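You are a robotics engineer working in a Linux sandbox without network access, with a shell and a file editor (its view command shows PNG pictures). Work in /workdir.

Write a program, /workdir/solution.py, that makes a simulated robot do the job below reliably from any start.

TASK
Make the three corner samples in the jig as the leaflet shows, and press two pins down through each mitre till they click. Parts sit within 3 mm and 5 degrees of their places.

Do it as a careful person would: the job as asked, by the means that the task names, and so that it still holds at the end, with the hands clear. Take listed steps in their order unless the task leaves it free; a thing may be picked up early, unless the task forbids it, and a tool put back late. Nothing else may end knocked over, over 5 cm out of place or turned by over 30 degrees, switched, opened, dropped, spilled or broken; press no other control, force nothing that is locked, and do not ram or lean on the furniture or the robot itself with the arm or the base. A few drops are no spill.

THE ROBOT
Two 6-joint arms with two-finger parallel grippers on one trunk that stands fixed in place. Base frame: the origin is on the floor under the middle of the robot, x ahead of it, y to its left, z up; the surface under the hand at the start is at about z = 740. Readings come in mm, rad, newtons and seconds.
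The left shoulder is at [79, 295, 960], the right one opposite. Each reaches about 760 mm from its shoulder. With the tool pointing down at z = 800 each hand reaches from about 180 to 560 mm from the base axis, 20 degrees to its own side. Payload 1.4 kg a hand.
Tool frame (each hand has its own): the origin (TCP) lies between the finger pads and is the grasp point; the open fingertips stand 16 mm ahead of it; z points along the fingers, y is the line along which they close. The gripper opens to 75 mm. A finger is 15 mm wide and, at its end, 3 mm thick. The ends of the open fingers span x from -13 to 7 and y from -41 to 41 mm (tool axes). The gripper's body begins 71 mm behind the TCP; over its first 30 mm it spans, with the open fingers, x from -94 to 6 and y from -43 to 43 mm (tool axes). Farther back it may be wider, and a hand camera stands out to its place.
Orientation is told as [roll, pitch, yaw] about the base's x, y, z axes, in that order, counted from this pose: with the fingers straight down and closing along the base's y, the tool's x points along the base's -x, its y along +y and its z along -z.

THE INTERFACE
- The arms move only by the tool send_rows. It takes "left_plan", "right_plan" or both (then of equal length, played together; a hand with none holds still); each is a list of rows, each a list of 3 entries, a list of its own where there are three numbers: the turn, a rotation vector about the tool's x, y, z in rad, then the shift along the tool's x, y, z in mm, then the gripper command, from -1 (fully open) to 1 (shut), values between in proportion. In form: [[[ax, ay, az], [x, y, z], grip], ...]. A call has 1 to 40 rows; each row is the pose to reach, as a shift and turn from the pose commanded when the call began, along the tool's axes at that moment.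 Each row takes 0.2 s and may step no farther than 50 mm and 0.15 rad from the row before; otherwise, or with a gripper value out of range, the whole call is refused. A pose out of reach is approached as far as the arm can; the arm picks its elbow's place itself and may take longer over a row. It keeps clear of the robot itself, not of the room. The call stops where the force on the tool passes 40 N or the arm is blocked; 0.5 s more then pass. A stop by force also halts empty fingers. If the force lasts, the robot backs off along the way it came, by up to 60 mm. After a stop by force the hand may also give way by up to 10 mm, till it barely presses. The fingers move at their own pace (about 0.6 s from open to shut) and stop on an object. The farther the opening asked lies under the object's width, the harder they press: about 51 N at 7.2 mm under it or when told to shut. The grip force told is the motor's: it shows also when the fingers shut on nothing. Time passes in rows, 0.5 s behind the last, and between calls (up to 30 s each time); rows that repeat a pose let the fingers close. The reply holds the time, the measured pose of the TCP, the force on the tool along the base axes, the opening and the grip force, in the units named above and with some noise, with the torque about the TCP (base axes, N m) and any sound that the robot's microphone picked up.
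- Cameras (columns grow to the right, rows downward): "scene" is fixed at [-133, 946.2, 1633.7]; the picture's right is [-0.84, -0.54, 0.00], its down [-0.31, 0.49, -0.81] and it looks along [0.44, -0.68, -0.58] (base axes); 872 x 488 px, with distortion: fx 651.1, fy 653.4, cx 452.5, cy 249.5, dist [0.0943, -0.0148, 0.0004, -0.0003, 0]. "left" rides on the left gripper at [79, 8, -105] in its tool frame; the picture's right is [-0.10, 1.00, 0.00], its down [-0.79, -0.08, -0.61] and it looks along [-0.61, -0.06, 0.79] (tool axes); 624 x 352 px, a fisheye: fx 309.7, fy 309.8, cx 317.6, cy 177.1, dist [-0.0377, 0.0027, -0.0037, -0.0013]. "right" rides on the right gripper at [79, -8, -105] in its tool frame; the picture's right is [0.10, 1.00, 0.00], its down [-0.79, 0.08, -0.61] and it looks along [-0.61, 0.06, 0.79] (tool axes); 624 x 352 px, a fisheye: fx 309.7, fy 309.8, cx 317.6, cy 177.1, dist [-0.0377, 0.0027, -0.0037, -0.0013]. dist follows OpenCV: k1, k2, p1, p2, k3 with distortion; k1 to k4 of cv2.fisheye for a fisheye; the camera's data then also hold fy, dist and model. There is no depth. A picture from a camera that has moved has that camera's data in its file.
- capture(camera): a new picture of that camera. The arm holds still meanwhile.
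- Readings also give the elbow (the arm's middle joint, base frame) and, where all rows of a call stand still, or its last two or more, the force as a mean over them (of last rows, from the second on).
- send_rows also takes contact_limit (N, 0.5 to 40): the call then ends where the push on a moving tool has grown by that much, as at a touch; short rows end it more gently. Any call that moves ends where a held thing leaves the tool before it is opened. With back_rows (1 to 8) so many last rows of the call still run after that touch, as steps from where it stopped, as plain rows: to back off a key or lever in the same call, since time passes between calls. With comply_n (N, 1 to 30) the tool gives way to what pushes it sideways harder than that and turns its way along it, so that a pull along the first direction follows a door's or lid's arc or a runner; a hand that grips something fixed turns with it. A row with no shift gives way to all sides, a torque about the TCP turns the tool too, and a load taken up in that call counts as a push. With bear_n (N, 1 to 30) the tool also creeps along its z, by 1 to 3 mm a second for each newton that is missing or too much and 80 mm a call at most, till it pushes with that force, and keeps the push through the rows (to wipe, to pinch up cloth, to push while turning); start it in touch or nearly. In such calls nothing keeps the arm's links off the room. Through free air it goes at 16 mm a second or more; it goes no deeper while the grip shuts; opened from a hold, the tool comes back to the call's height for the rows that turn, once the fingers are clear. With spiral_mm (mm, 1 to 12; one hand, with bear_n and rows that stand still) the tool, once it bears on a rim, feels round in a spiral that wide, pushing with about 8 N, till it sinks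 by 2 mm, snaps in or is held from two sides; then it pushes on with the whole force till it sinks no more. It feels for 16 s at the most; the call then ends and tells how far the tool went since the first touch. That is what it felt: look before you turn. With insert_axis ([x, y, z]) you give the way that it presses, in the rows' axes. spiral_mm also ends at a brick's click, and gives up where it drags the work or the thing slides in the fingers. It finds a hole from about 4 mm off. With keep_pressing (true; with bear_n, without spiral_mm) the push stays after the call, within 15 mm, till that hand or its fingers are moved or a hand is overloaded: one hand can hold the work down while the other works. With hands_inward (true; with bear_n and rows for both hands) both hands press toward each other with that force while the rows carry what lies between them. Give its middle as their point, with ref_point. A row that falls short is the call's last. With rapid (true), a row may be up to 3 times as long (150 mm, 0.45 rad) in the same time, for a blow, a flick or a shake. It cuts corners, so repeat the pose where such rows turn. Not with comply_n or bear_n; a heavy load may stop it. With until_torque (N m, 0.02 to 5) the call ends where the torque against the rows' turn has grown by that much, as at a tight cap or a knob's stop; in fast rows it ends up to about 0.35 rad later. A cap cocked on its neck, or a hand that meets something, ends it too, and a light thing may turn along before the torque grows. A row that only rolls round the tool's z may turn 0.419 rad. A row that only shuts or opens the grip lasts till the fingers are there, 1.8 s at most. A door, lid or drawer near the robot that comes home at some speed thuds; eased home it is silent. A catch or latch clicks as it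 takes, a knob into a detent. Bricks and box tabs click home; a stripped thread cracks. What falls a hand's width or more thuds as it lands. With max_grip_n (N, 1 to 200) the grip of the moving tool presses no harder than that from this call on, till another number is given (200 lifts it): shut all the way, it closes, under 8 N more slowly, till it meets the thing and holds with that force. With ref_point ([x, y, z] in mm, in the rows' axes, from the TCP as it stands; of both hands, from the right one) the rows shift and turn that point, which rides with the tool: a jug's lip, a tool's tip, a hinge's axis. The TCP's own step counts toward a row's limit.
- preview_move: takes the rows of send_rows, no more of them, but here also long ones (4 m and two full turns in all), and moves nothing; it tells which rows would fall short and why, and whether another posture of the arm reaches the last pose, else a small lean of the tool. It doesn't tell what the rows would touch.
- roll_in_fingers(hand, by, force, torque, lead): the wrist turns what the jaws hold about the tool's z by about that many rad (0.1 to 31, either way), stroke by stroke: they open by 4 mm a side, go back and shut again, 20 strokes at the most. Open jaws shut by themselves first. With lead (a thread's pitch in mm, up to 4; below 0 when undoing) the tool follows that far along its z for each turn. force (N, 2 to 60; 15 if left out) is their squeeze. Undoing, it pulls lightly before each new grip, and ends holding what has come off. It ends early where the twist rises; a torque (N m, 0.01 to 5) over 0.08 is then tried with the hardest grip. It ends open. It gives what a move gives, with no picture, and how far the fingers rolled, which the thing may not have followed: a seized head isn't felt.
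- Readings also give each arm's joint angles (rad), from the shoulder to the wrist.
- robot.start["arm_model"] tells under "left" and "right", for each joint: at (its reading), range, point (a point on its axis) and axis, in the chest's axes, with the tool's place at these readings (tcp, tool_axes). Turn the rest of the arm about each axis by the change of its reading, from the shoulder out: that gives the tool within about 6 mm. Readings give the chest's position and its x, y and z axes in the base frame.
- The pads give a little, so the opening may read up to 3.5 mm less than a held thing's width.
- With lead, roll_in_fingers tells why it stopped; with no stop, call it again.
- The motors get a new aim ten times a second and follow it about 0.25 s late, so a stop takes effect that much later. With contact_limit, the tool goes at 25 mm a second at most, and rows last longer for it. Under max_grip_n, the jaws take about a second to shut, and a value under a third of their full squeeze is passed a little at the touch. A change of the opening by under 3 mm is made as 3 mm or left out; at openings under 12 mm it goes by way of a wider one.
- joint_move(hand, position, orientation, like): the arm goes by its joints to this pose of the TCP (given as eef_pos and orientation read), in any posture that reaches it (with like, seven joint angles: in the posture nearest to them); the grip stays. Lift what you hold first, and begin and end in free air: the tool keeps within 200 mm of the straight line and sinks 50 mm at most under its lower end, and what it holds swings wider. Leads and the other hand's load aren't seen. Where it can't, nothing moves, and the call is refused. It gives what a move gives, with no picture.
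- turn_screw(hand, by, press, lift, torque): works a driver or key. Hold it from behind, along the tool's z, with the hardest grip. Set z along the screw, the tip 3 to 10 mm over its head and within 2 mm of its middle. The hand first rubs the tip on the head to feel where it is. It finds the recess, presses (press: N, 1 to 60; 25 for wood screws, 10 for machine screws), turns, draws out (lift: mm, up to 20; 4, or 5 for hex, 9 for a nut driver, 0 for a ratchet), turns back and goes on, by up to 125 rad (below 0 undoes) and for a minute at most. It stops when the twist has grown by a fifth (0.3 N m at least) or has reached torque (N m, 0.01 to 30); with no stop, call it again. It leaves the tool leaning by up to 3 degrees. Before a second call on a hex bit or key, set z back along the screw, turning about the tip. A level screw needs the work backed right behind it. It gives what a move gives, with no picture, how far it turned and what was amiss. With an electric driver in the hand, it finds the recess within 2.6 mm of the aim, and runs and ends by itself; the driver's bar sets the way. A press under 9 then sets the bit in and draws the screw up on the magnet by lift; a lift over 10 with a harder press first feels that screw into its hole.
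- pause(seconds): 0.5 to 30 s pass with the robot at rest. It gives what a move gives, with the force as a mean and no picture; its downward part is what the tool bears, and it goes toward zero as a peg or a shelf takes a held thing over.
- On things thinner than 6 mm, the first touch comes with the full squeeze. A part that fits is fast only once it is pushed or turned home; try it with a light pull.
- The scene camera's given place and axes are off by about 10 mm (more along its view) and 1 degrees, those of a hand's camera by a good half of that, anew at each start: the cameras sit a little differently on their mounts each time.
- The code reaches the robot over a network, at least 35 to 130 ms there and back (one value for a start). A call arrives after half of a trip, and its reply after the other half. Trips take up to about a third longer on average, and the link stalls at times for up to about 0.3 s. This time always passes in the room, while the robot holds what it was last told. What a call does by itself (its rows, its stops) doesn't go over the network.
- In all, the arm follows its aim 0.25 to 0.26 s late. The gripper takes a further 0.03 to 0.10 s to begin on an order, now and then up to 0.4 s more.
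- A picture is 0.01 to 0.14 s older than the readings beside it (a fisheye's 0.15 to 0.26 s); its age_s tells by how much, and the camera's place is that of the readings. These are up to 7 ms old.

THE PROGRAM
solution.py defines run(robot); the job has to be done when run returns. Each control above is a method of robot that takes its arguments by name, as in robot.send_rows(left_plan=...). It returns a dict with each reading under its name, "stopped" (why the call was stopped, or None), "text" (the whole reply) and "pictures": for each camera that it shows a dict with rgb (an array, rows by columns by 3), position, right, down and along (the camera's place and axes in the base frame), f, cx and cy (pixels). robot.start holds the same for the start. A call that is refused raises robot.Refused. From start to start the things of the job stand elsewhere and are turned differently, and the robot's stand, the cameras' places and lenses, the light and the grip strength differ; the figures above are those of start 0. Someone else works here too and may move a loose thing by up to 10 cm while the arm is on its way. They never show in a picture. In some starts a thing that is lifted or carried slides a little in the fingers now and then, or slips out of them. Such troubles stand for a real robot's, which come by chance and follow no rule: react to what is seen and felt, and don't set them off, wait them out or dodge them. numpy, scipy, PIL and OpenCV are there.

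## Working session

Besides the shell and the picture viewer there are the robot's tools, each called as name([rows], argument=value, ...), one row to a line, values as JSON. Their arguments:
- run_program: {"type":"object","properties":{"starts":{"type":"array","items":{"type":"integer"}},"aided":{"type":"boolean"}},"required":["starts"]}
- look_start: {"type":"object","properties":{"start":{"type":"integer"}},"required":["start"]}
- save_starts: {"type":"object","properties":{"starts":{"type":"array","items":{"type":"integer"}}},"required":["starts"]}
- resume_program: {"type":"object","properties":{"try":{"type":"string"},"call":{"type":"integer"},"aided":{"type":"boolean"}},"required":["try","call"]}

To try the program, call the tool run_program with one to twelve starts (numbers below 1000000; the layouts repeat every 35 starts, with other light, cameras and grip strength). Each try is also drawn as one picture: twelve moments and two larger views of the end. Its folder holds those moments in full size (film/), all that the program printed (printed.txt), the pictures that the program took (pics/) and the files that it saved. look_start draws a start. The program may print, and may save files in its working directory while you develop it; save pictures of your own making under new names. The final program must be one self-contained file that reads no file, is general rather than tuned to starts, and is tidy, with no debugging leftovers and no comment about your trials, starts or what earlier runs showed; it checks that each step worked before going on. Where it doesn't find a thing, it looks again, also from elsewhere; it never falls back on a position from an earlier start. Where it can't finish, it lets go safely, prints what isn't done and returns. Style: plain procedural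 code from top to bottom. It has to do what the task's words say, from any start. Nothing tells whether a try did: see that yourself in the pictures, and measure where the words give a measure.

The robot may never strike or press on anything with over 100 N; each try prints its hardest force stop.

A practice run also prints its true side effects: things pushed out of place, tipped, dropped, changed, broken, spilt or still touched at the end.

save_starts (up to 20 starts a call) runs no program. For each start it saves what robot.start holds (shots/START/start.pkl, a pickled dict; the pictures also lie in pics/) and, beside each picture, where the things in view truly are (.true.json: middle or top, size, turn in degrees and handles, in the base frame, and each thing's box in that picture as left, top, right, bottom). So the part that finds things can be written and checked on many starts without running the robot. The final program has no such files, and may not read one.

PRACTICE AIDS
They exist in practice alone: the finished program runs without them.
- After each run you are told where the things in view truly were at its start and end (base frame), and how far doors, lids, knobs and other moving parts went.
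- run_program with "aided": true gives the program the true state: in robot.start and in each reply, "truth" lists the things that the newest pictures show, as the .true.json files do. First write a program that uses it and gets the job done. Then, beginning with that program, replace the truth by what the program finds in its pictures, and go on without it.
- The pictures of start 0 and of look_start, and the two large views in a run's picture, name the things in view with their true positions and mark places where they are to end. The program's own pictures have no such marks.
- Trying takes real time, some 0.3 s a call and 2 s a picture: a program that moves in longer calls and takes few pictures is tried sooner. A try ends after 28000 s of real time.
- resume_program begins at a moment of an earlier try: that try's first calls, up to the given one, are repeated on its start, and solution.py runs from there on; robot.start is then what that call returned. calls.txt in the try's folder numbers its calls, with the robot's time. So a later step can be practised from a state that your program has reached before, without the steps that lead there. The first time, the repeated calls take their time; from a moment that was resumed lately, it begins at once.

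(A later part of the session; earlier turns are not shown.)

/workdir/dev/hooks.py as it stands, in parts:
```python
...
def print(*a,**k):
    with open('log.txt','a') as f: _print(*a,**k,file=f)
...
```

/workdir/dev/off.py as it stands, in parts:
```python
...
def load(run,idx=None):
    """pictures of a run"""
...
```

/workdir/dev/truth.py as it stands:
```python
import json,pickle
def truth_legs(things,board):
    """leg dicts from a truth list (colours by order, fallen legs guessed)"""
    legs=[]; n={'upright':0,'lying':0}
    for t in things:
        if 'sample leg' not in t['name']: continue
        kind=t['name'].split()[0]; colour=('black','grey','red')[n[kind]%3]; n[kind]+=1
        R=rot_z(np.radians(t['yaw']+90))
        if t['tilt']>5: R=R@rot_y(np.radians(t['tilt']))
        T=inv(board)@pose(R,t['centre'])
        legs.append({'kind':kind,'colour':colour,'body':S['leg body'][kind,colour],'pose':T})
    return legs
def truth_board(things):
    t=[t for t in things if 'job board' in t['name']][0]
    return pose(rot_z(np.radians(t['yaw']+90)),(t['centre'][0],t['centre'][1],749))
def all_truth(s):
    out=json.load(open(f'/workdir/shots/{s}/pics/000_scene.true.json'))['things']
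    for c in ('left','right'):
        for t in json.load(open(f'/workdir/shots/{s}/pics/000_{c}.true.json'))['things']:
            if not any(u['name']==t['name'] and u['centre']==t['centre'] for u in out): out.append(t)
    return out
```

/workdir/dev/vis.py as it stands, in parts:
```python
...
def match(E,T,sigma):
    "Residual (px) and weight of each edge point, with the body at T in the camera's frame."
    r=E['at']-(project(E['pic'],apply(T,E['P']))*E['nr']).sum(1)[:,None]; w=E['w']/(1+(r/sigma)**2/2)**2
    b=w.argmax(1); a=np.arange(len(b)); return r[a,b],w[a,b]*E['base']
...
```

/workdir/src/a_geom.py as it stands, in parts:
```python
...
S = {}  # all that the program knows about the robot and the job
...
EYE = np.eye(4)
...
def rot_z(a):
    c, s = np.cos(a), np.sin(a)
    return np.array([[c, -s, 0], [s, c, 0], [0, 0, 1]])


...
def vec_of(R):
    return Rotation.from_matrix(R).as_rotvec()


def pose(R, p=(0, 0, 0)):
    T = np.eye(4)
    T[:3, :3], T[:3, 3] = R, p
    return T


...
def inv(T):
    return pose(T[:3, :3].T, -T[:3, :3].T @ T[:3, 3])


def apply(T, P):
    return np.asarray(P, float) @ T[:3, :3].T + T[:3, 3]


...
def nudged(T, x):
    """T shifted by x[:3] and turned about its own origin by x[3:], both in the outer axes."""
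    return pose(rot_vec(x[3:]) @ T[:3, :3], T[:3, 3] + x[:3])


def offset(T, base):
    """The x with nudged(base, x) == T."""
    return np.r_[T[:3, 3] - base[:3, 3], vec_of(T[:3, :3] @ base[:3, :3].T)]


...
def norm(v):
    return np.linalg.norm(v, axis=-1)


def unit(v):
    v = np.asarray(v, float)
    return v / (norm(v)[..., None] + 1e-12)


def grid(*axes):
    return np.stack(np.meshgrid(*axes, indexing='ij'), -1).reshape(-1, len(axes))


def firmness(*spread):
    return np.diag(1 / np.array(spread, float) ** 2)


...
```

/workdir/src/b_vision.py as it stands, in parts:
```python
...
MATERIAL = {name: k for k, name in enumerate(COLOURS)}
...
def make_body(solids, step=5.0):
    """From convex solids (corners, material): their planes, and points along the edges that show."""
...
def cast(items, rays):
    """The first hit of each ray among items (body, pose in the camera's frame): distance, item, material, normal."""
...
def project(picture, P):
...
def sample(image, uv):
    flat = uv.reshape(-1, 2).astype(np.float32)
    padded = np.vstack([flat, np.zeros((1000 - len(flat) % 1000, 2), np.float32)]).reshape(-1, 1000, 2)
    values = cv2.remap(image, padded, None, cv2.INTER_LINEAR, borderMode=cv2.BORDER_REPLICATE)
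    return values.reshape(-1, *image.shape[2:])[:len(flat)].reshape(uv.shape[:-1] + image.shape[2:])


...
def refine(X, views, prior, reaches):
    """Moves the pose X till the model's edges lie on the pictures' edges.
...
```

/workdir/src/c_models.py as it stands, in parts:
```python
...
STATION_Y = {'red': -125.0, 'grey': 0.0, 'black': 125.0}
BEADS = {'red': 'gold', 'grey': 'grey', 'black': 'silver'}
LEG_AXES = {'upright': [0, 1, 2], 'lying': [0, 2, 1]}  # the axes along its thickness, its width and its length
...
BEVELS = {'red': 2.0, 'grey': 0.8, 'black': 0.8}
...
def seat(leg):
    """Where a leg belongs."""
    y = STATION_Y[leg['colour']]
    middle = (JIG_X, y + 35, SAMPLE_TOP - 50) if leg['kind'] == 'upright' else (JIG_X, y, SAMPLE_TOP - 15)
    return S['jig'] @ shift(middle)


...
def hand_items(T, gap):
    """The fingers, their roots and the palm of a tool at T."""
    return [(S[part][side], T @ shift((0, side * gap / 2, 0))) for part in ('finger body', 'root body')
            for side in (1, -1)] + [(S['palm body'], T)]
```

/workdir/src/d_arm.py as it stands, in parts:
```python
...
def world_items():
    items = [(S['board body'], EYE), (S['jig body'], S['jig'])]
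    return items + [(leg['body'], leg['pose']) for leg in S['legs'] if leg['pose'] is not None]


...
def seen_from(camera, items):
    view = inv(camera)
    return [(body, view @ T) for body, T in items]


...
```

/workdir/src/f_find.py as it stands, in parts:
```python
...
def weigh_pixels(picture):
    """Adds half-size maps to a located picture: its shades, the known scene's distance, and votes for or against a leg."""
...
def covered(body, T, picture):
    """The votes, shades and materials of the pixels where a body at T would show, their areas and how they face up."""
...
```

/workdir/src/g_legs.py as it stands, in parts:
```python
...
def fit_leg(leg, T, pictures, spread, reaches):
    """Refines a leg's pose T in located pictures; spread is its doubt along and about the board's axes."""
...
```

```bash
cd /workdir; cat ov.py; cat oz.py; cat dev/off.py; cat tg.py; python ov.py 2 1.4 024_start111:15,67 024_start116:45,25
```

```text
# ov.py cols scale run[:idx,idx..] ... : pictures (upright) with the believed model drawn on
exec(open('/workdir/dev/off.py').read())
cols=int(sys.argv[1]); sc=float(sys.argv[2]); ims=[]; crop=None; plain=False
for a in sys.argv[3:]:
    if a=='plain': plain=True; continue
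    if a=='lines': plain=False; continue
    if ':' not in a: crop=list(map(int,a.split(','))); continue
    run,idx=a.split(':'); run=os.path.basename(glob.glob('/workdir/runs/'+run+'*')[0]) if '_' in run else run
    for n in map(int,idx.split(',')):
        p=load(run,[n])[0]; d=p['d']
        items=[(S['board body'],EYE),(S['jig body'],EYE)]+[(S['leg body'][k,c],T) for k,c,T in d['legs'] if T is not None]
        if d['holds']: items.append((S['leg body'][d['holds']],p['tool']@d['grasp'])); p['own']=p['own'][:-1]
        im=draw(p,[] if plain else items,sc)[::-1,::-1]
        if crop: im=im[int(crop[1]*sc):int(crop[3]*sc),int(crop[0]*sc):int(crop[2]*sc)]
        im=np.ascontiguousarray(im); cv2.putText(im,'%s %d'%(run[-3:],n),(3,14),0,0.5,(0,255,255),1); ims.append(im)
h=max(i.shape[0] for i in ims); w=max(i.shape[1] for i in ims); M=np.zeros(((len(ims)+cols-1)//cols*h,cols*w,3),np.uint8)
for k,i in enumerate(ims): M[k//cols*h:k//cols*h+i.shape[0],k%cols*w:k%cols*w+i.shape[1]]=i
cv2.imwrite('/workdir/tmp/o.png',M)
# oz.py cols scale run:idx:legname ... zoomed crops round a leg (believed pose after that picture), plain and with model
exec(open('/workdir/dev/off.py').read())
cols=int(sys.argv[1]); sc=float(sys.argv[2]); ims=[]
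for a in sys.argv[3:]:
    run,n,name=a.split(':'); n=int(n); p=load(run,[n])[0]; d2=load(run,[n+1])[0]['d']; d=p['d']
    if name=='held': item=(S['leg body'][d['holds']],p['tool']@d2['grasp']); p['own']=p['own'][:-1]
    else: k,c,T=[l for l in d2['legs'] if l[0][0]+l[1][0]==name][0]; item=(S['leg body'][k,c],T)
    uv=project(p,apply(inv(p['pose'])@item[1],item[0]['frame'])); lo=np.maximum(uv.min(0)-8,0).astype(int); hi=np.minimum(uv.max(0)+8,(624,352)).astype(int)
    im=draw(p,[item],sc); ims.append(im[int(lo[1]*sc):int(hi[1]*sc),int(lo[0]*sc):int(hi[0]*sc)][::-1,::-1])
h=max(i.shape[0] for i in ims); M=np.hstack([np.pad(i,((0,h-i.shape[0]),(0,4),(0,0))) for i in ims]); cv2.imwrite('/workdir/tmp/o.png',M)
import os
os.environ['OMP_NUM_THREADS']=os.environ['OPENBLAS_NUM_THREADS']='1'
import glob,sys,time,pickle,json
exec(compile(''.join(open(f).read() for f in sorted(glob.glob('/workdir/src/*.py'))),'src','exec')); exec(open('/workdir/dev/truth.py').read())
np.set_printoptions(precision=2,suppress=True,linewidth=200); cv2.setNumThreads(1)
class Fake:
    def __init__(s,n): s.start=pickle.load(open(f'/workdir/shots/{n}/start.pkl','rb'))
def load(run,idx=None):
    """pictures of a run"""
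    if 'board body' not in S: build_models()
    S.update(jig=EYE,pins=list(PIN_PLACES)); pics=[]
    for f in sorted(glob.glob(f'/workdir/runs/{run}/c[0-9]*.pkl')):
        if idx is not None and int(f[-7:-4]) not in idx: continue
        d=pickle.load(open(f,'rb')); p=prepared(d['pic']); p['own']=seen_from(d['mount'],hand_items(EYE,d['gap'])); p['tag']=d['tag']; p['n']=int(f[-7:-4]); p['d']=d
        if d['holds']: p['own']+=seen_from(d['mount'],[(S['leg body'][d['holds']],d['grasp'])])
        pics.append(p); S['board']=d['board']
    S['legs']=[{'kind':k,'colour':c,'body':S['leg body'][k,c],'pose':None} for k in LEG_AXES for c in LEG_COLOURS]
    return pics
def layout_truth(s):
    th=all_truth(s%35); return truth_legs(th,truth_board(th)),[t for t in th if 'sample leg' in t['name']]
def draw(p,items,scale=1,colour=(0,255,0)):
    im=cv2.resize((255*(p['rgb'][:,:,::-1]/255.)**0.75).astype(np.uint8),None,fx=scale,fy=scale,interpolation=cv2.INTER_CUBIC)
    its=seen_from(p['pose'],items)
    for b,T in its:
        P=apply(T,b['points']); ok=cast(its+p['own'],unit(P))[0]>norm(P)-0.7
        for u,v in (project(p,P[ok])+0.5)*scale-0.5: cv2.circle(im,(int(round(u)),int(round(v))),0,colour,-1)
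    return im
def run_truth(run):
    th=pickle.load(open(f'/workdir/runs/{run}/truth.pkl','rb')); return truth_legs(th,truth_board(th)),[t for t in th if 'sample leg' in t['name']]
DEV=dict(n=0); note=lambda *a,**k: None
def extra(): return ''
def mm(x): return np.round(x*[1,1,1,1e3,1e3,1e3],1)
# tg.py run idx.. : believed vs true pose of the held leg
exec(open('/workdir/dev/off.py').read())
run=sys.argv[1]; th=all_truth(int(run.split('start')[1])%35); B=inv(truth_board(th))
for n in map(int,sys.argv[2:]):
    d=pickle.load(open(f'/workdir/runs/{run}/c{n:03d}.pkl','rb'))
    if not d['holds']: continue
    d2=pickle.load(open(f'/workdir/runs/{run}/c{n+1:03d}.pkl','rb'))
    T=d['pic']['tool']@(d2['grasp'] if d2['holds'] else d['grasp'])
    ts=[t for t in d['truth'] if 'sample leg' in t['name']]; t=min(ts,key=lambda t:norm(apply(B,t['centre'])-T[:3,3]))
    j=[t for t in d['truth'] if 'jig' in t['name']]
    print(n,'believed',T[:3,3].round(1),np.degrees(vec_of(T[:3,:3])).round(1),'true',apply(B,t['centre']).round(),t['yaw']+90,t['tilt'],'jig',[(apply(B,u['centre']).round().tolist(),u['yaw']+90,u['tilt']) for u in j])
```

View /workdir/tmp/o.png

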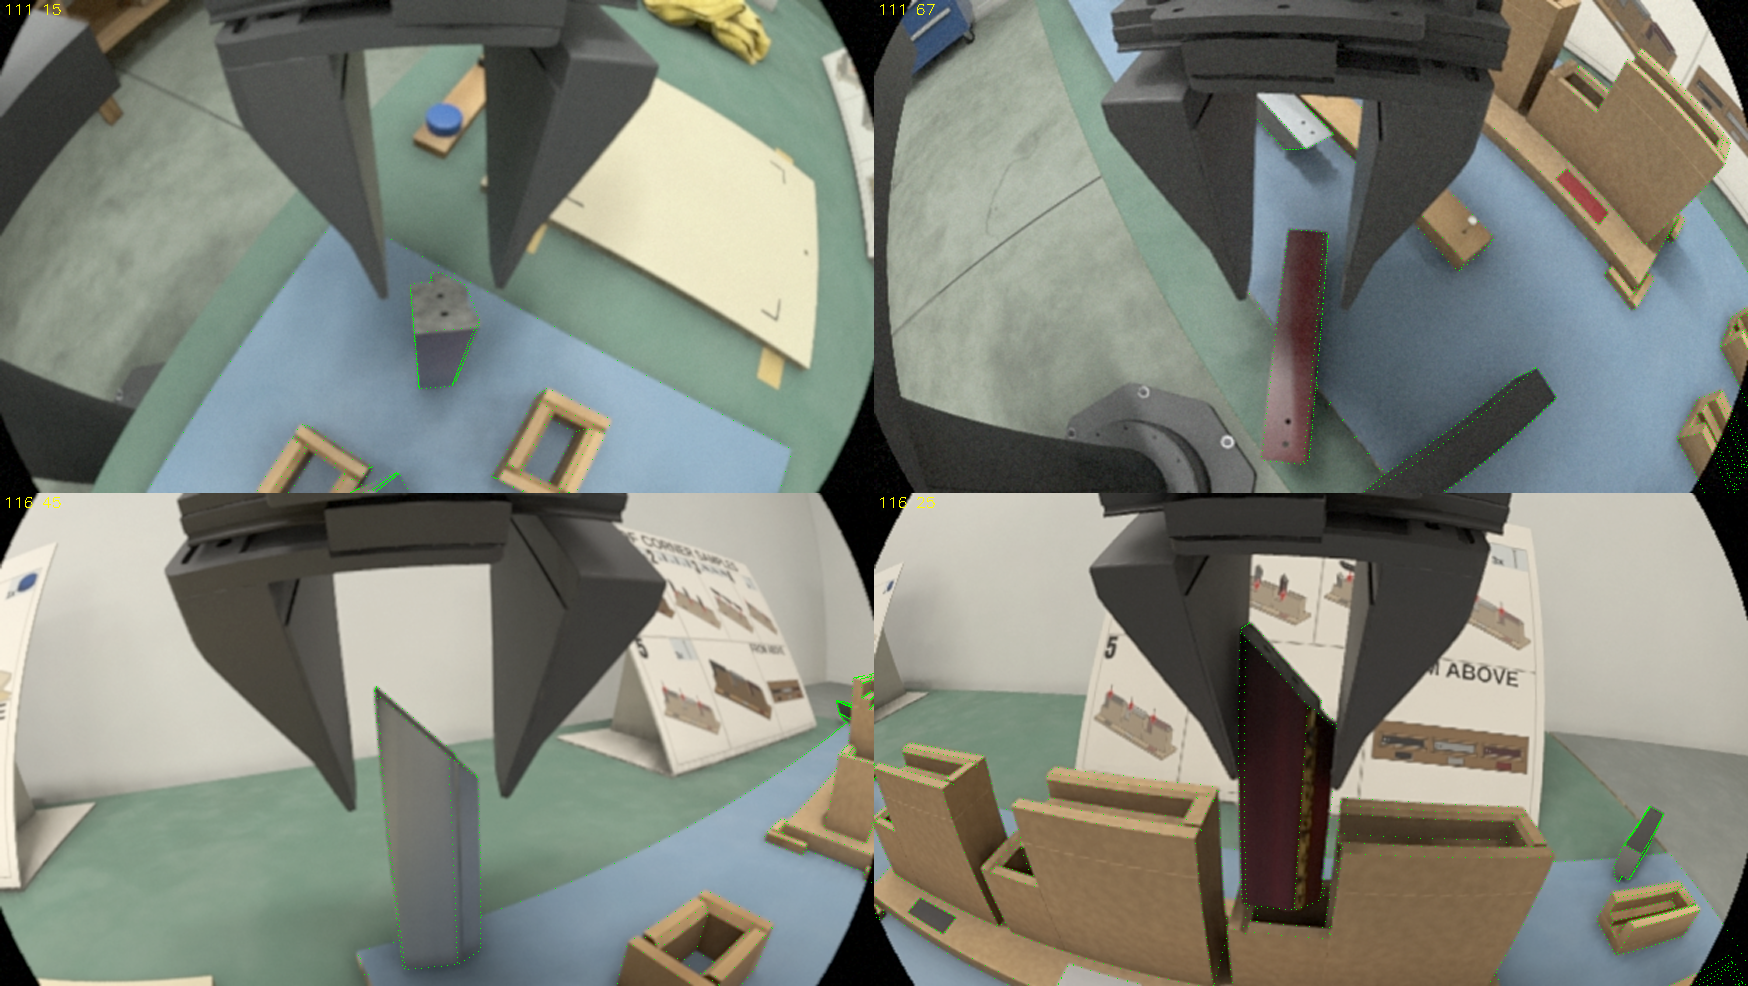

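```bash
cd /workdir; cat > t52.py <<'E'
exec(open('/workdir/dev/off.py').read()); import re
rng=np.random.default_rng(0); out=[]
for run in sorted(glob.glob('/workdir/runs/024_*')):
    log=open(run+'/log.txt').read().split('\n'); run=os.path.basename(run); cur=None
    for l in log:
        m=re.match(r'(upright|lying) (\w+) t',l)
        if m: cur=m.groups()
        m=re.match(r'  leg (\d+) ([\d.]+)',l)
        if not m: continue
        p=load(run,[int(m[1])])[0]
        for leg,(k,c,T) in zip(S['legs'],p['d']['legs']): leg['pose']=T
        leg=[g for g in S['legs'] if (g['kind'],g['colour'])==cur][0]; T=leg['pose']
        S.setdefault(p['hand'],{}); S[p['hand']].setdefault('blue',np.log([115,145,178])); leg['pose']=None; weigh_pixels(p)
        row=[]
        for d in (0,6,12,25,50):
            a=rng.uniform(0,6.28); X=nudged(T,np.r_[d*np.cos(a),d*np.sin(a),0,0,0,rng.normal()*0.2*(d>0)])
            f=fit_leg(leg,X,[p],(3,3,0.3,0.01,0.01,0.08),(12,6,3)); c=covered(leg['body'],f['pose'],p)
            if d==0: T0=f['pose']
            row.append('%.2f %5.2f e%-3.0f'%(f['score'],c['votes'].mean() if len(c['votes']) else 0,norm(offset(f['pose'],T0)*[1,1,1,40,40,40])))
        print(run[-3:],m[1].rjust(3),cur[0][0]+cur[1][0],' | '.join(row))
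E
python t52.py | awk 'NR%2==1 || $4<0.33'; cat > t53.py <<'E'
exec(open('/workdir/dev/off.py').read())
for run,idx in (('024_start116',[26,27,28,31,35,37,39,63]),('024_start119',[26,27,29,33,50,51,60,61,64]),('024_start111',[45,46,48,49,59,60]),('024_start105',[20,21,31,40])):
  B=inv(truth_board(all_truth(int(run[-3:])%35)))
  for p in load(run,idx):
    d=p['d']; h=d['hand']; S[h]={'mount':d['mount'],'gap':d['gap'],'holds':{'body':S['leg body'][d['holds']]}}
    for leg,(k,c,T) in zip(S['legs'],d['legs']): leg['pose']=T
    t=min([t for t in d['truth'] if 'sample leg' in t['name']],key=lambda t:norm(apply(B,t['centre'])-(p['tool']@d['grasp'])[:3,3]))
    s='%s %d %s g%.0f true %s y%d t%d'%(run[-3:],p['n'],d['holds'][1][0],d['gap'],(apply(B,t['centre'])[:2]-(60.4,STATION_Y[d['holds'][1]]+35)).round(1),t['yaw']+90,t['tilt'])
    backdrop=seen_from(p['pose'],world_items())+seen_from(d['mount'],hand_items(EYE,d['gap'])); g=d['grasp']; axes=np.kron(np.eye(2),g[:3,:3])
    views=lambda X:[(p,seen_from(d['mount'],[(S[h]['holds']['body'],X)])+backdrop,(0,))]
    for sp in (None,(2,.4,2,.01,.04,.01),(2,1,2,.04,.04,.04)):
        f=refine(g,views,axes.T@firmness(*sp)@axes,(10,5,3)) if sp else {'pose':g,'score':0}; T=p['tool']@f['pose']
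        s+=' | %.2f %s %s'%(f['score'],(T[:2,3]-(60.4,STATION_Y[d['holds'][1]]+35)).round(1),np.degrees(vec_of(T[:3,:3])).round(1))
    print(s)
E
python t53.py
```

```text
105  15 ur 0.65  0.41 e0   | 0.59  0.41 e0   | 0.64  0.41 e1   | 0.02 -0.75 e26  | 0.03 -0.77 e52 
105  26 ug 0.63  0.76 e0   | 0.63  0.76 e0   | 0.07  0.07 e11  | 0.02 -0.07 e26  | 0.03 -0.80 e51 
105  35 ub 0.53  0.55 e0   | 0.51  0.55 e0   | 0.09  0.40 e7   | 0.05 -0.20 e28  | 0.01 -0.95 e50 
105  44 lr 0.47  0.77 e0   | 0.47  0.77 e0   | 0.05 -0.10 e11  | 0.01 -0.72 e26  | 0.02 -0.70 e53 
105  53 lg 0.63  0.91 e0   | 0.63  0.91 e0   | 0.07  0.03 e13  | 0.04 -0.04 e25  | 0.03 -0.56 e52 
105  65 lg 0.49  0.94 e0   | 0.17  0.85 e7   | 0.12  0.37 e10  | 0.07  0.36 e23  | 0.15 -0.67 e46 
105  71 lg 0.63  0.53 e0   | 0.63  0.53 e1   | 0.06 -0.34 e16  | 0.04 -0.25 e24  | 0.00 -0.88 e50 
105  84 lb 0.73  0.94 e0   | 0.73  0.94 e0   | 0.04  0.51 e9   | 0.48  0.66 e25  | 0.01 -0.87 e52 
105  90 lb 0.79  0.93 e0   | 0.79  0.93 e0   | 0.53  0.85 e8   | 0.04 -0.03 e28  | 0.03 -0.85 e49 
111  15 ur 0.29  0.77 e0   | 0.25  0.77 e0   | 0.05  0.12 e9   | 0.01 -0.33 e26  | 0.01 -0.94 e48 
111  24 ur 0.24  0.79 e0   | 0.04  0.10 e17  | 0.02 -0.16 e14  | 0.04 -0.95 e26  | 0.02 -0.74 e49 
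111  33 ur 0.22  0.80 e0   | 0.13  0.76 e2   | 0.03 -0.37 e17  | 0.03 -0.88 e27  | 0.01 -0.93 e55 
111  35 ug 0.36  0.25 e0   | 0.25  0.22 e8   | 0.34  0.23 e7   | 0.16 -0.38 e25  | 0.01 -0.75 e49 
111  41 ug 0.38  0.43 e0   | 0.19  0.34 e23  | 0.28  0.49 e15  | 0.03 -0.14 e25  | 0.03 -0.88 e52 
111  55 ub 0.54  0.80 e0   | 0.38  0.77 e10  | 0.29  0.50 e10  | 0.03 -0.49 e28  | 0.06 -0.09 e49 
111  67 lr 0.30  0.57 e0   | 0.06  0.32 e8   | 0.03  0.06 e25  | 0.01 -0.63 e26  | 0.01 -0.82 e51 
111  80 lr 0.30  0.57 e0   | 0.08  0.43 e8   | 0.10  0.48 e9   | 0.03 -0.73 e24  | 0.03  0.00 e55 
111  85 lr 0.29  0.56 e0   | 0.29  0.56 e0   | 0.07  0.07 e12  | 0.04  0.41 e25  | 0.01 -0.43 e51 
111  86 lg 0.62  0.87 e0   | 0.09  0.54 e8   | 0.03 -0.05 e14  | 0.09 -0.91 e21  | 0.01 -0.88 e52 
111  99 lb 0.63  0.89 e0   | 0.55  0.89 e0   | 0.04  0.47 e9   | 0.02 -0.93 e23  | 0.02 -0.37 e51 
116  15 ur 0.37  0.91 e0   | 0.18  0.69 e11  | 0.12  0.12 e13  | 0.14  0.17 e25  | 0.03 -0.87 e52 
116  21 ur 0.52  0.70 e0   | 0.52  0.70 e0   | 0.10  0.36 e17  | 0.03 -0.49 e26  | 0.02  0.23 e53 
116  44 ug 0.34  0.25 e0   | 0.33  0.25 e1   | 0.29  0.25 e7   | 0.07 -0.22 e27  | 0.04 -0.84 e51 
116  45 ug 0.28  0.16 e0   | 0.23  0.17 e4   | 0.24  0.09 e13  | 0.07 -0.65 e26  | 0.04 -0.28 e46 
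116  50 ug 0.33  0.25 e0   | 0.34  0.25 e0   | 0.07 -0.08 e13  | 0.02 -0.71 e26  | 0.01 -0.92 e48 
116  51 ug 0.23  0.17 e0   | 0.31  0.16 e6   | 0.27  0.16 e6   | 0.04 -0.63 e27  | 0.02 -0.89 e49 
116  56 ug 0.31  0.24 e0   | 0.31  0.25 e0   | 0.20  0.17 e12  | 0.06 -0.69 e23  | 0.04 -0.92 e53 
116  57 ug 0.20  0.16 e0   | 0.19  0.16 e4   | 0.20  0.14 e3   | 0.03 -0.71 e27  | 0.01 -0.92 e50 
116  58 ub 0.48  0.34 e0   | 0.47  0.34 e0   | 0.05 -0.25 e14  | 0.05 -0.17 e26  | 0.06 -0.40 e51 
116  68 lr 0.51  0.96 e0   | 0.51  0.96 e0   | 0.30  0.83 e10  | 0.05 -0.82 e26  | 0.01 -0.05 e52 
116  83 lg 0.58  0.82 e0   | 0.08  0.28 e11  | 0.06 -0.27 e14  | 0.03 -0.20 e27  | 0.00 -0.93 e51 
116  96 lb 0.38  0.33 e0   | 0.05  0.07 e3   | 0.03 -0.53 e22  | 0.08  0.10 e26  | 0.01 -0.21 e50 
116  97 lb 0.32  0.28 e0   | 0.06 -0.13 e8   | 0.01 -0.01 e12  | 0.03 -0.36 e24  | 0.03 -0.77 e51 
116 102 lb 0.72  0.93 e0   | 0.72  0.93 e0   | 0.62  0.94 e11  | 0.04  0.40 e29  | 0.00 -0.96 e49 
119  15 ur 0.60  0.77 e0   | 0.60  0.77 e1   | 0.24  0.66 e5   | 0.30  0.53 e26  | 0.02 -0.86 e51 
119  21 ur 0.43  0.44 e0   | 0.42  0.44 e1   | 0.50  0.44 e2   | 0.04 -0.56 e26  | 0.02 -0.71 e49 
119  39 ug 0.45  0.26 e0   | 0.44  0.26 e3   | 0.38  0.25 e4   | 0.23  0.24 e24  | 0.01 -0.52 e51 
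119  45 ug 0.48  0.50 e0   | 0.43  0.50 e4   | 0.12  0.13 e9   | 0.03 -0.64 e27  | 0.03 -0.47 e53 
119  55 ub 0.51  0.72 e0   | 0.50  0.72 e0   | 0.50  0.72 e0   | 0.05 -0.63 e27  | 0.15  0.28 e52 
119  68 lr 0.61  0.93 e0   | 0.06  0.55 e7   | 0.47  0.76 e12  | 0.01 -0.20 e25  | 0.00 -0.95 e51 
119  81 lg 0.51  0.81 e0   | 0.02  0.34 e10  | 0.03 -0.09 e17  | 0.04  0.21 e25  | 0.04 -0.69 e50 
119  91 lg 0.52  0.94 e0   | 0.52  0.94 e0   | 0.50  0.94 e0   | 0.31  0.78 e25  | 0.02 -0.95 e50 
119 104 lb 0.01 -0.95 e0   | 0.01 -0.95 e9   | 0.01 -0.94 e17  | 0.01 -0.94 e30  | 0.02 -0.87 e50 
119 110 lb 0.76  0.95 e0   | 0.76  0.95 e0   | 0.46  0.78 e9   | 0.07 -0.63 e26  | 0.01 -0.89 e49 
119 116 lb 0.49  0.56 e0   | 0.49  0.56 e0   | 0.13  0.08 e15  | 0.08 -0.46 e25  | 0.02 -0.70 e50 
116 26 r g29 true [0.6 1. ] y-2 t2 | 0.00 [-0.1  0. ] [-0.3 -0.4  0.9] | 0.36 [-1.3 -0.2] [-0.4 -0.2  0.9] | 0.36 [-1.3 -0.2] [-0.5 -0.1  0.8]
116 27 r g29 true [0.6 0. ] y-3 t1 | 0.00 [-0.4 -0.1] [-0.1 -1.1  0.6] | 0.37 [-1.5 -0.3] [-0.2 -0.5  0.7] | 0.37 [-1.5 -0.2] [-0.2 -0.6  0.9]
116 28 r g29 true [0.6 0. ] y-3 t1 | 0.00 [-0.3 -0.2] [ 0.1 -0.9  0.3] | 0.34 [-1.3 -0.4] [ 0.1 -0.2  0.4] | 0.34 [-1.2 -0.3] [ 0.1 -0.3  0.7]
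116 31 r g29 true [1.6 0. ] y-3 t2 | 0.00 [ 0.2 -0.4] [-0.3 -0.8  0.3] | 0.33 [-1.2 -0.5] [-0.4  0.5  0.5] | 0.33 [-1.1 -0.5] [-0.4  0.3  0.8]
116 35 r g29 true [2.6 0. ] y-2 t3 | 0.00 [ 1.6 -0.2] [-0.4 -0.8  0.1] | 0.37 [-0.4 -0.3] [-0.3  1.5  0.4] | 0.37 [-0.1 -0.2] [-0.1  0.9  1.4]
116 37 r g29 true [2.6 0. ] y-2 t4 | 0.00 [2.3 0. ] [-0.6 -0.6  0.1] | 0.34 [0.5 0. ] [-0.4  2.2  0.5] | 0.35 [0.8 0.2] [-0.3  1.2  1.9]
116 39 r g29 true [2.6 1. ] y-2 t4 | 0.00 [2.3 0.1] [-0.6 -0.5  0.6] | 0.34 [0.4 0. ] [-0.5  2.3  0.9] | 0.34 [0.8 0.2] [-0.3  1.3  2.2]
116 63 b g17 true [0.6 1. ] y0 t0 | 0.00 [0.4 0.8] [-0.4 -0.4  0. ] | 0.64 [0.4 0.8] [-0.1 -0.5 -0.1] | 0.64 [0.4 0.8] [-0.1 -0.7 -0.3]
119 26 r g30 true [-0.4  1. ] y-4 t1 | 0.00 [0.2 0.5] [-0.8 -0.4  0.3] | 0.31 [-1.2  0.5] [-1.   0.6  0.6] | 0.33 [-1.   0.7] [-0.9  0.4  2.4]
119 27 r g30 true [-0.4  1. ] y-4 t1 | 0.00 [0.1 0.4] [-0.8 -1.4  0.5] | 0.30 [-2.   0.3] [-0.9 -0.2  0.7] | 0.30 [-1.6  0.5] [-0.9 -0.3  2.3]
119 29 r g30 true [1.6 1. ] y-2 t2 | 0.00 [2.  0.4] [-0.7 -0.5  0.8] | 0.28 [-0.7  0.2] [-0.8  0.9  1.1] | 0.30 [-0.1  0.6] [-0.8  0.6  3.9]
119 33 r g29 true [1.6 0. ] y-2 t3 | 0.00 [ 3.2 -0.6] [ 0.2 -0.9 -0.5] | 0.26 [-0.5 -0.8] [ 0.4  1.3 -0.1] | 0.28 [-0.3 -0.6] [0.5 0.9 2.2]
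119 50 g g29 true [-1.4  1. ] y-1 t2 | 0.00 [-1.6  0.3] [ 0.1  0.  -0.1] | 0.35 [-1.7  0.3] [ 0.1  0.3 -0. ] | 0.35 [-1.9  0.4] [0.1 0.2 0.3]
119 51 g g29 true [-1.4  1. ] y-1 t2 | 0.00 [-1.8  0.2] [ 0.1  0.4 -0.1] | 0.33 [-1.9  0.3] [ 0.1  0.4 -0. ] | 0.35 [-2.3  0.4] [0.2 0.6 0.6]
119 60 b g29 true [5.6 1. ] y-3 t1 | 0.00 [3.7 0.6] [-0.2 -1.3  0.1] | 0.44 [2.8 0.6] [-0.3 -1.4  0.3] | 0.44 [2.6 0.7] [-0.3 -1.5  0.9]
119 61 b g29 true [0.6 0. ] y-3 t2 | 0.00 [-0.9 -0.2] [-0.3 -0.2 -0. ] | 0.49 [-1.5 -0.2] [-0.4 -0.3  0.1] | 0.49 [-1.8 -0.1] [-0.4 -0.3  0.4]
119 64 b g29 true [0.6 0. ] y-3 t1 | 0.00 [-1.  -0.2] [-0.3 -0.3  0.2] | 0.50 [-1.8 -0.1] [-0.4 -0.3  0.3] | 0.50 [-1.9 -0. ] [-0.5 -0.6  0.8]
111 45 g g29 true [-2.4  0. ] y0 t2 | 0.00 [-2.   0.3] [-0.   0.4 -0.1] | 0.34 [-2.5  0.2] [-0.  -0.7 -0. ] | 0.33 [-2.9  0.5] [0.1 3.3 2.4]
111 46 g g29 true [6.6 1. ] y0 t3 | 0.00 [6.8 1.4] [-0.2 -1.5 -0.1] | 0.38 [6.7 1.4] [-0.2 -1.4  0.2] | 0.40 [6.5 1.5] [-0.3 -1.5  0.8]
111 48 g g29 true [-0.4  0. ] y0 t2 | 0.00 [0.4 0.2] [ 0.2 -0.4  0.1] | 0.41 [-0.4  0.1] [-0.1 -0.3  0.3] | 0.40 [-0.7  0.2] [-0.2 -0.5  1. ]
111 49 g g29 true [-1.4  0. ] y0 t1 | 0.00 [-1.3  0. ] [0.2 0.4 0.2] | 0.33 [-1.7 -0.1] [-0.1  1.5  0.4] | 0.39 [-2.1  0.1] [0.2 3.6 2.6]
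111 59 b g29 true [3.6 0. ] y-2 t1 | 0.00 [3.4 0.3] [-0.  -0.6  0.2] | 0.42 [3.1 0.3] [-0.2 -0.8  0.4] | 0.42 [2.8 0.4] [-0.3 -0.9  0.8]
111 60 b g29 true [ 5.6 -1. ] y-2 t0 | 0.00 [ 5.3 -0.5] [-0.1 -0.8  0.2] | 0.46 [ 4.9 -0.4] [-0.3 -1.1  0.3] | 0.46 [ 4.6 -0.3] [-0.4 -1.3  0.8]
105 20 r g17 true [-0.4  1. ] y0 t1 | 0.00 [-0.2 -1.2] [-0.6 -0.  -0.1] | 0.34 [-0.2 -1.8] [-0.8 -0.  -0.1] | 0.34 [-0.1 -1.8] [-0.8 -0.1  0.1]
105 21 r g17 true [-0.4  1. ] y0 t0 | 0.00 [ 0.8 -1.8] [-0.7  0.  -0.2] | 0.33 [ 0.8 -1.3] [-0.9  0.1 -0.2] | 0.37 [ 0.7 -1.4] [-0.9  0.3 -0.3]
105 31 g g17 true [-1.4  1. ] y0 t1 | 0.00 [-0.2  2.3] [0.6 0.1 0.2] | 0.60 [-0.2  2.8] [ 0.7 -0.   0.2] | 0.60 [-0.2  2.8] [ 0.6 -0.   0.1]
105 40 b g17 true [-0.4  1. ] y0 t0 | 0.00 [0.2 0.4] [-0.1  0.2  0.2] | 0.45 [0.2 0.3] [-0.2  0.1  0.3] | 0.45 [0.2 0.3] [-0.2  0.2  0.3]
```

```bash
cd /workdir; cat > t54.py <<'E'
exec(open('/workdir/dev/off.py').read())
ims=[]
for run,n,c in (('024_start116',43,'red'),('024_start119',38,'red'),('024_start119',54,'grey'),('024_start111',53,'grey'),('024_start119',67,'black')):
    p=load(run,[n])[0]; T=seat({'kind':'upright','colour':c})
    # rectified view of the front plane x=-9
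    yz=grid(np.arange(55,-12,-0.1),np.arange(22,-22,-0.1)); P=np.c_[np.full(len(yz),-8.9),yz[:,1],yz[:,0]]
    im=sample(p['rgb'].astype(np.float32),project(p,apply(inv(p['pose'])@T,P))).reshape(670,440,3); im=(255*(im[:,:,::-1]/255)**0.6).astype(np.uint8).copy()
    eye=(inv(T)@p['pose'])[:3,3]; b=S['leg body']['upright',c]; Q=b['points']; ok=cast([(b,inv(p['pose'])@T)],unit(apply(inv(p['pose'])@T,Q)))[0]>norm(Q-eye)-0.7
    Q=Q[ok]; Q=eye+(Q-eye)*((-8.9-eye[0])/(Q[:,0]-eye[0]))[:,None]
    for x,y,z in Q: cv2.circle(im,(int((22-y)*10),int((55-z)*10)),1,(0,255,0),-1)
    ims.append(im[:,30:410]); print(eye)
cv2.imwrite('tmp/o.png',np.hstack(ims))
E
python t54.py
```

```text
[-143.53  -10.38  139.46]
[-180.1    -7.37   86.72]
[-171.51   10.6   108.12]
[-139.53   13.95  130.59]
[-157.16   12.45  153.86]
```

View /workdir/tmp/o.png

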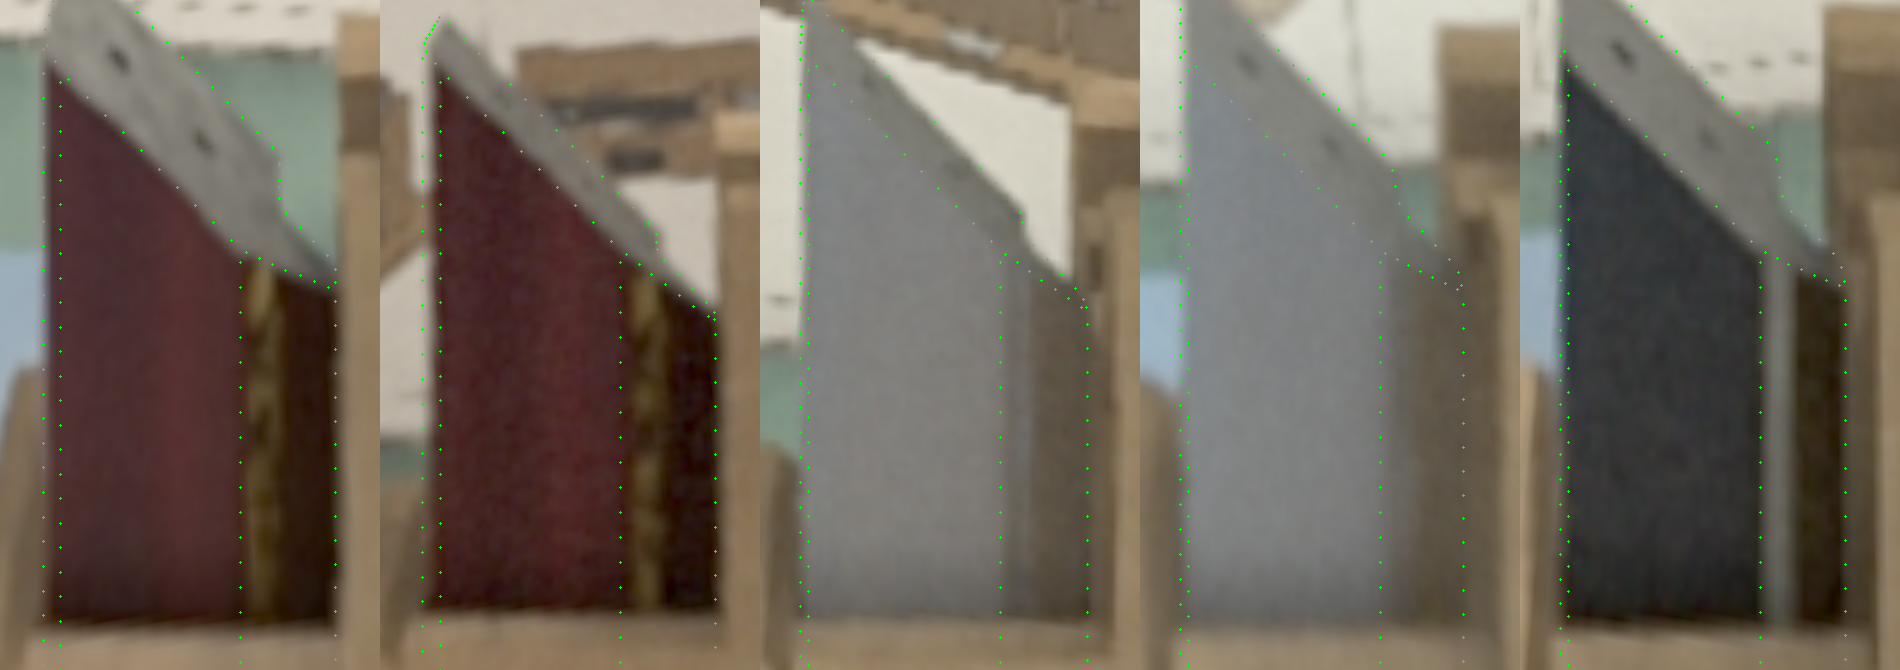

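```bash
cd /workdir; cat > t55.py <<'E'
exec(open('/workdir/dev/off.py').read()); import re
colour=sys.argv[1]
def body_of(kind,colour,P):
    order=LEG_AXES[kind]; bu,bv,ub,vb,v2,v3,v4,ur,W,H=P
    profile = ([(0, 0), (ur, 0), (ur, v2), (ub, vb), (bu, H), (0, H - bv)], [(ur, v4), (W, v4), (W, v3), (ur, v2)])
    body = make_body([(np.array([(9 - v, 15 - u, a) for u, v in part for a in (-50, 50 - u)])[:, order], colour) for part in profile], step=2.5)
    back, outer, end = np.moveaxis(body['planes'][:, :, order], -1, 0)
    if colour == 'red': body['material'][(back > 0.9) | (outer < -0.9)] = MATERIAL['brown']
    body['material'][0, (back[0] < -0.5) & (outer[0] < -0.3)] = MATERIAL[BEADS[colour]]
    body['material'][np.abs(end) > 0.5] = MATERIAL['cut']
    return body
cases=[]
for run in sorted(glob.glob('/workdir/runs/02[24]_*')):
    log=open(run+'/log.txt').read().split('\n'); run=os.path.basename(run); cur=None; B=inv(truth_board(all_truth(int(run[-3:])%35)))
    for l in log:
        m=re.match(r'(upright|lying) (\w+) t',l)
        if m: cur=m.groups()
        m=re.match(r'  (leg|rests|sits) (\d+) ',l)
        if not m or cur[1]!=colour: continue
        p=load(run,[int(m[2])])[0]; T=[x[2] for x in p['d']['legs'] if x[:2]==cur][0]
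        if T is None or not p['located']: continue
        if m[1]=='sits': T=seat({'kind':cur[0],'colour':colour})
        ts=[t for t in p['d']['truth'] if cur[0] in t['name'] and norm(apply(B,t['centre'])-T[:3,3])<4 and t['tilt']<1]
        if not ts: continue
        T=pose(rot_z(np.radians(ts[0]['yaw']+90)),apply(B,ts[0]['centre'])); 
        if m[1]=='sits': T[2,3]-=0.5
        others=[(S['leg body'][k,c],X) for k,c,X in p['d']['legs'] if X is not None and (k,c)!=cur]
        cases.append((run[-3:]+':'+m[2],p,cur[0],T,others))
def ev(P,show=False):
    bodies={k:body_of(k,colour,P) for k in LEG_AXES}; out=[]
    for name,p,kind,T,others in cases:
        S['legs']=[{'body':b,'pose':X} for b,X in others]
        f=fit_leg({'body':bodies[kind]},T,[p],(3,3,0.3,0.01,0.01,0.08),(5,3)); e=offset(f['pose'],T); out.append([f['score'],*e[:2],np.degrees(e[5])])
        if show and abs(out[-1][3])>1.5: print('   ',name,kind,np.array(out[-1]),(inv(T)@p['pose'])[:3,3].round())
    out=np.array(out); return out[:,0].mean()-0.05*np.sqrt((out[:,3]**2).mean())-0.05*np.sqrt((out[:,1:3]**2).mean()),out[:,0].mean(),np.sqrt((out[:,1:]**2).mean(0))
P=np.array([BEVELS[colour],BEVELS[colour],20,17.9,15.4,11,7.5,23.8,29.8,17.9]); best=ev(P,True); print(len(cases),best,flush=True)
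for step in (0.6,0.3):
    for k in (2,3,0,1,4,5,6,7,8):
        for s in (1,-1):
            moved=False
            for _ in range(3):
                Q=P.copy(); Q[k]+=s*step
                if Q[3]>Q[9] or min(Q[:2])<0.15: break
                r=ev(Q)
                if r[0]<best[0]+0.001: break
                P,best,moved=Q,r,True; print(k,P,best,flush=True)
            if moved: break
ev(P,True)
E
(python t55.py red > tmp/r.txt 2>&1; python t55.py black > tmp/b.txt 2>&1) & python t55.py grey > tmp/g.txt 2>&1; wait; cat tmp/r.txt tmp/g.txt tmp/b.txt
```

```text
    105:16 upright [0.59 1.47 0.81 2.  ] [ -6. 159.  45.]
    105:21 upright [ 0.52  1.16 -0.88  2.04] [ 11. 185.  81.]
    108:21 upright [ 0.51 -0.07  0.66  1.66] [-125.   -5.  117.]
    108:22 upright [ 0.48 -0.12  0.71  2.03] [-116.   -7.   93.]
    109:26 upright [ 0.52  0.02 -0.45  2.1 ] [-171.   -4.   78.]
    109:27 upright [ 0.52  0.04 -0.5   1.85] [-170.   -4.   84.]
    109:28 upright [ 0.46 -0.1  -0.61  2.47] [-154.   -6.   59.]
    109:41 upright [ 0.5  -0.5  -0.1   1.73] [-174.   -6.   75.]
    109:43 upright [ 0.45 -0.61 -0.24  2.15] [-153.   -4.   60.]
    109:56 upright [0.5  0.07 0.09 2.09] [-173.   -7.   75.]
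    109:57 upright [0.5  0.03 0.1  2.03] [-171.   -5.   83.]
    109:58 upright [ 0.45 -0.04 -0.12  3.04] [-154.   -6.   58.]
    109:71 upright [ 0.49 -0.27 -0.27  1.7 ] [-173.   -5.   80.]
    109:72 upright [ 0.5  -0.45 -0.18  1.66] [-170.   -2.   83.]
    109:73 upright [ 0.47 -0.48 -0.52  2.46] [-155.   -4.   59.]
    111:37 upright [ 0.4  -0.55  0.05  2.64] [-134.  -12.   87.]
    105:15 upright [0.65 1.54 0.71 2.23] [  3. 183.  65.]
    105:16 upright [0.6  1.6  0.96 2.96] [  0. 160.  44.]
    116:21 upright [ 0.52 -0.36 -0.08  1.96] [-145.   -9.  108.]
    116:22 upright [ 0.46 -0.46 -0.01  2.18] [-135.  -18.   77.]
    119:15 upright [ 0.59 -0.13  0.92  2.02] [  5. 135. 133.]
    119:16 upright [ 0.54 -0.18  0.8   1.77] [  0. 126. 101.]
    119:20 upright [0.67 1.03 1.02 2.96] [  3. 139. 124.]
    119:21 upright [0.43 0.34 0.62 2.57] [-185.  -12.   53.]
    119:22 upright [0.45 0.16 0.38 5.28] [-160.  -16.   32.]
    119:38 upright [ 0.43 -1.94 -0.9   1.52] [-180.   -7.   87.]
102 (np.float64(0.3914665497340225), np.float64(0.4875044015277251), array([0.58, 0.52, 1.37]))
2 [ 2.   2.  20.6 17.9 15.4 11.   7.5 23.8 29.8 17.9] (np.float64(0.43365781505846446), np.float64(0.506241423482626), array([0.58, 0.53, 0.89]))
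0 [ 1.4  2.  20.6 17.9 15.4 11.   7.5 23.8 29.8 17.9] (np.float64(0.4351944216964422), np.float64(0.5107820810414919), array([0.59, 0.53, 0.95]))
1 [ 1.4  1.4 20.6 17.9 15.4 11.   7.5 23.8 29.8 17.9] (np.float64(0.4427039481421275), np.float64(0.5190007487189591), array([0.61, 0.55, 0.95]))
1 [ 1.4  0.8 20.6 17.9 15.4 11.   7.5 23.8 29.8 17.9] (np.float64(0.4797836509450825), np.float64(0.5524834247265494), array([0.64, 0.56, 0.85]))
6 [ 1.4  0.8 20.6 17.9 15.4 11.   8.1 23.8 29.8 17.9] (np.float64(0.48212970691497764), np.float64(0.5540320238880749), array([0.64, 0.57, 0.83]))
3 [ 1.4  0.8 20.6 17.6 15.4 11.   8.1 23.8 29.8 17.9] (np.float64(0.48370336097561983), np.float64(0.554713466008179), array([0.63, 0.57, 0.82]))
    105:15 upright [0.72 1.43 0.74 1.81] [  4. 184.  65.]
    110:29 upright [0.78 0.53 0.6  1.74] [ 11. 157.  99.]
    110:105 upright [0.8  0.22 0.14 1.61] [  9. 147. 105.]
    105:15 upright [0.69 1.55 0.81 2.58] [  3. 183.  65.]
    105:16 upright [0.7  1.55 0.83 2.46] [  0. 160.  44.]
    119:15 upright [ 0.63 -0.06  0.86  1.71] [  5. 135. 133.]
    119:16 upright [ 0.58 -0.01  0.93  1.7 ] [  0. 126. 101.]
    119:20 upright [0.69 0.85 0.93 2.45] [  3. 139. 124.]
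    108:28 upright [ 0.4   1.35 -0.75  6.79] [-166.   11.   71.]
    111:60 upright [ 0.47 -0.23  0.51  1.67] [-145.   11.   98.]
    111:61 upright [ 0.47 -0.36  0.53  2.3 ] [-150.    9.   78.]
    111:62 upright [ 0.5  -0.25  0.62  1.95] [-132.    6.   55.]
    111:35 upright [ 0.37 -0.64  0.28 -1.56] [ -15. -131.   47.]
108 (np.float64(0.42789561297440615), np.float64(0.5004231599456815), array([0.46, 0.54, 0.95]))
2 [ 0.8  0.8 20.6 17.9 15.4 11.   7.5 23.8 29.8 17.9] (np.float64(0.4305272791902532), np.float64(0.49724552359101326), array([0.46, 0.53, 0.84]))
2 [ 0.8  0.8 21.2 17.9 15.4 11.   7.5 23.8 29.8 17.9] (np.float64(0.4387345579965878), np.float64(0.49736622253683876), array([0.46, 0.53, 0.68]))
0 [ 0.2  0.8 21.2 17.9 15.4 11.   7.5 23.8 29.8 17.9] (np.float64(0.4679265807199296), np.float64(0.5291780092970345), array([0.48, 0.54, 0.71]))
6 [ 0.2  0.8 21.2 17.9 15.4 11.   8.1 23.8 29.8 17.9] (np.float64(0.47131211953103846), np.float64(0.5325591254963244), array([0.49, 0.54, 0.71]))
    108:81 upright [ 0.62  0.36 -0.02  1.63] [-129.  -10.   71.]
    111:60 upright [ 0.46 -0.25  0.55  1.5 ] [-145.   11.   98.]
    111:61 upright [ 0.49 -0.25  0.53  1.65] [-150.    9.   78.]
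    108:98 upright [ 0.34 -0.11 -0.21 -1.53] [-21. -73. 159.]
    108:99 upright [ 0.32 -0.28 -0.1  -1.52] [-21. -74. 126.]
    108:105 upright [ 0.48  1.24 -1.28  1.71] [-148.   19.   55.]
    108:109 upright [ 0.52  0.65 -1.28  1.94] [-171.   15.   67.]
    108:111 upright [ 0.5   0.86 -1.42  1.85] [-148.   17.   55.]
    108:122 upright [ 0.53  0.51 -0.49  2.62] [-146.   16.   56.]
    108:132 upright [ 0.59  0.51 -0.02  1.88] [-173.   25.   47.]
    108:133 upright [ 0.57  0.42 -0.24  2.5 ] [-150.   19.   26.]
    108:137 upright [ 0.52  0.64 -0.59  2.38] [-173.   15.   47.]
    108:138 upright [ 0.51  0.48 -0.47  2.36] [-173.   14.   51.]
    108:139 upright [ 0.51  1.35 -1.23  3.12] [-153.   14.   29.]
    109:143 upright [0.58 0.15 0.23 1.87] [  0. 144.  21.]
    109:147 upright [ 0.55  0.31 -0.01  2.7 ] [ -2. 167.  41.]
    109:148 upright [ 0.55  0.02 -1.8   3.05] [-145.   -4.  104.]
    109:149 upright [ 0.49  0.05 -1.95  3.41] [-133.    0.   76.]
    111:68 upright [ 0.58 -0.32  0.1   2.07] [-139.    9.  105.]
    111:69 upright [ 0.54 -0.36  0.15  2.34] [-126.    9.   76.]
    111:54 upright [ 0.56 -0.25 -0.01  1.79] [-138.    8.  107.]
    111:55 upright [ 0.53 -0.35  0.09  2.08] [-125.    7.   78.]
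    119:55 upright [ 0.5   0.1  -0.9   2.43] [-159.   10.  115.]
    119:56 upright [ 0.49  0.12 -0.95  2.91] [-146.    1.   87.]
105 (np.float64(0.4550242172130175), np.float64(0.5434403282611989), array([0.56, 0.7 , 1.14]))
2 [ 0.8  0.8 20.6 17.9 15.4 11.   7.5 23.8 29.8 17.9] (np.float64(0.5019176139083845), np.float64(0.5588430590223115), array([0.55, 0.61, 0.56]))
6 [ 0.8  0.8 20.6 17.9 15.4 11.   8.1 23.8 29.8 17.9] (np.float64(0.5087911569308694), np.float64(0.563342576961221), array([0.55, 0.61, 0.51]))
1 [ 0.8  0.5 20.6 17.9 15.4 11.   8.1 23.8 29.8 17.9] (np.float64(0.5179700473025306), np.float64(0.5726232275283218), array([0.57, 0.59, 0.51]))
6 [ 0.8  0.5 20.6 17.9 15.4 11.   7.8 23.8 29.8 17.9] (np.float64(0.5205415056862261), np.float64(0.5744871096963825), array([0.57, 0.59, 0.5 ]))
    109:143 upright [0.58 0.16 0.22 1.82] [  0. 144.  21.]
    109:147 upright [ 0.54  0.3  -0.02  2.67] [ -2. 167.  41.]
```

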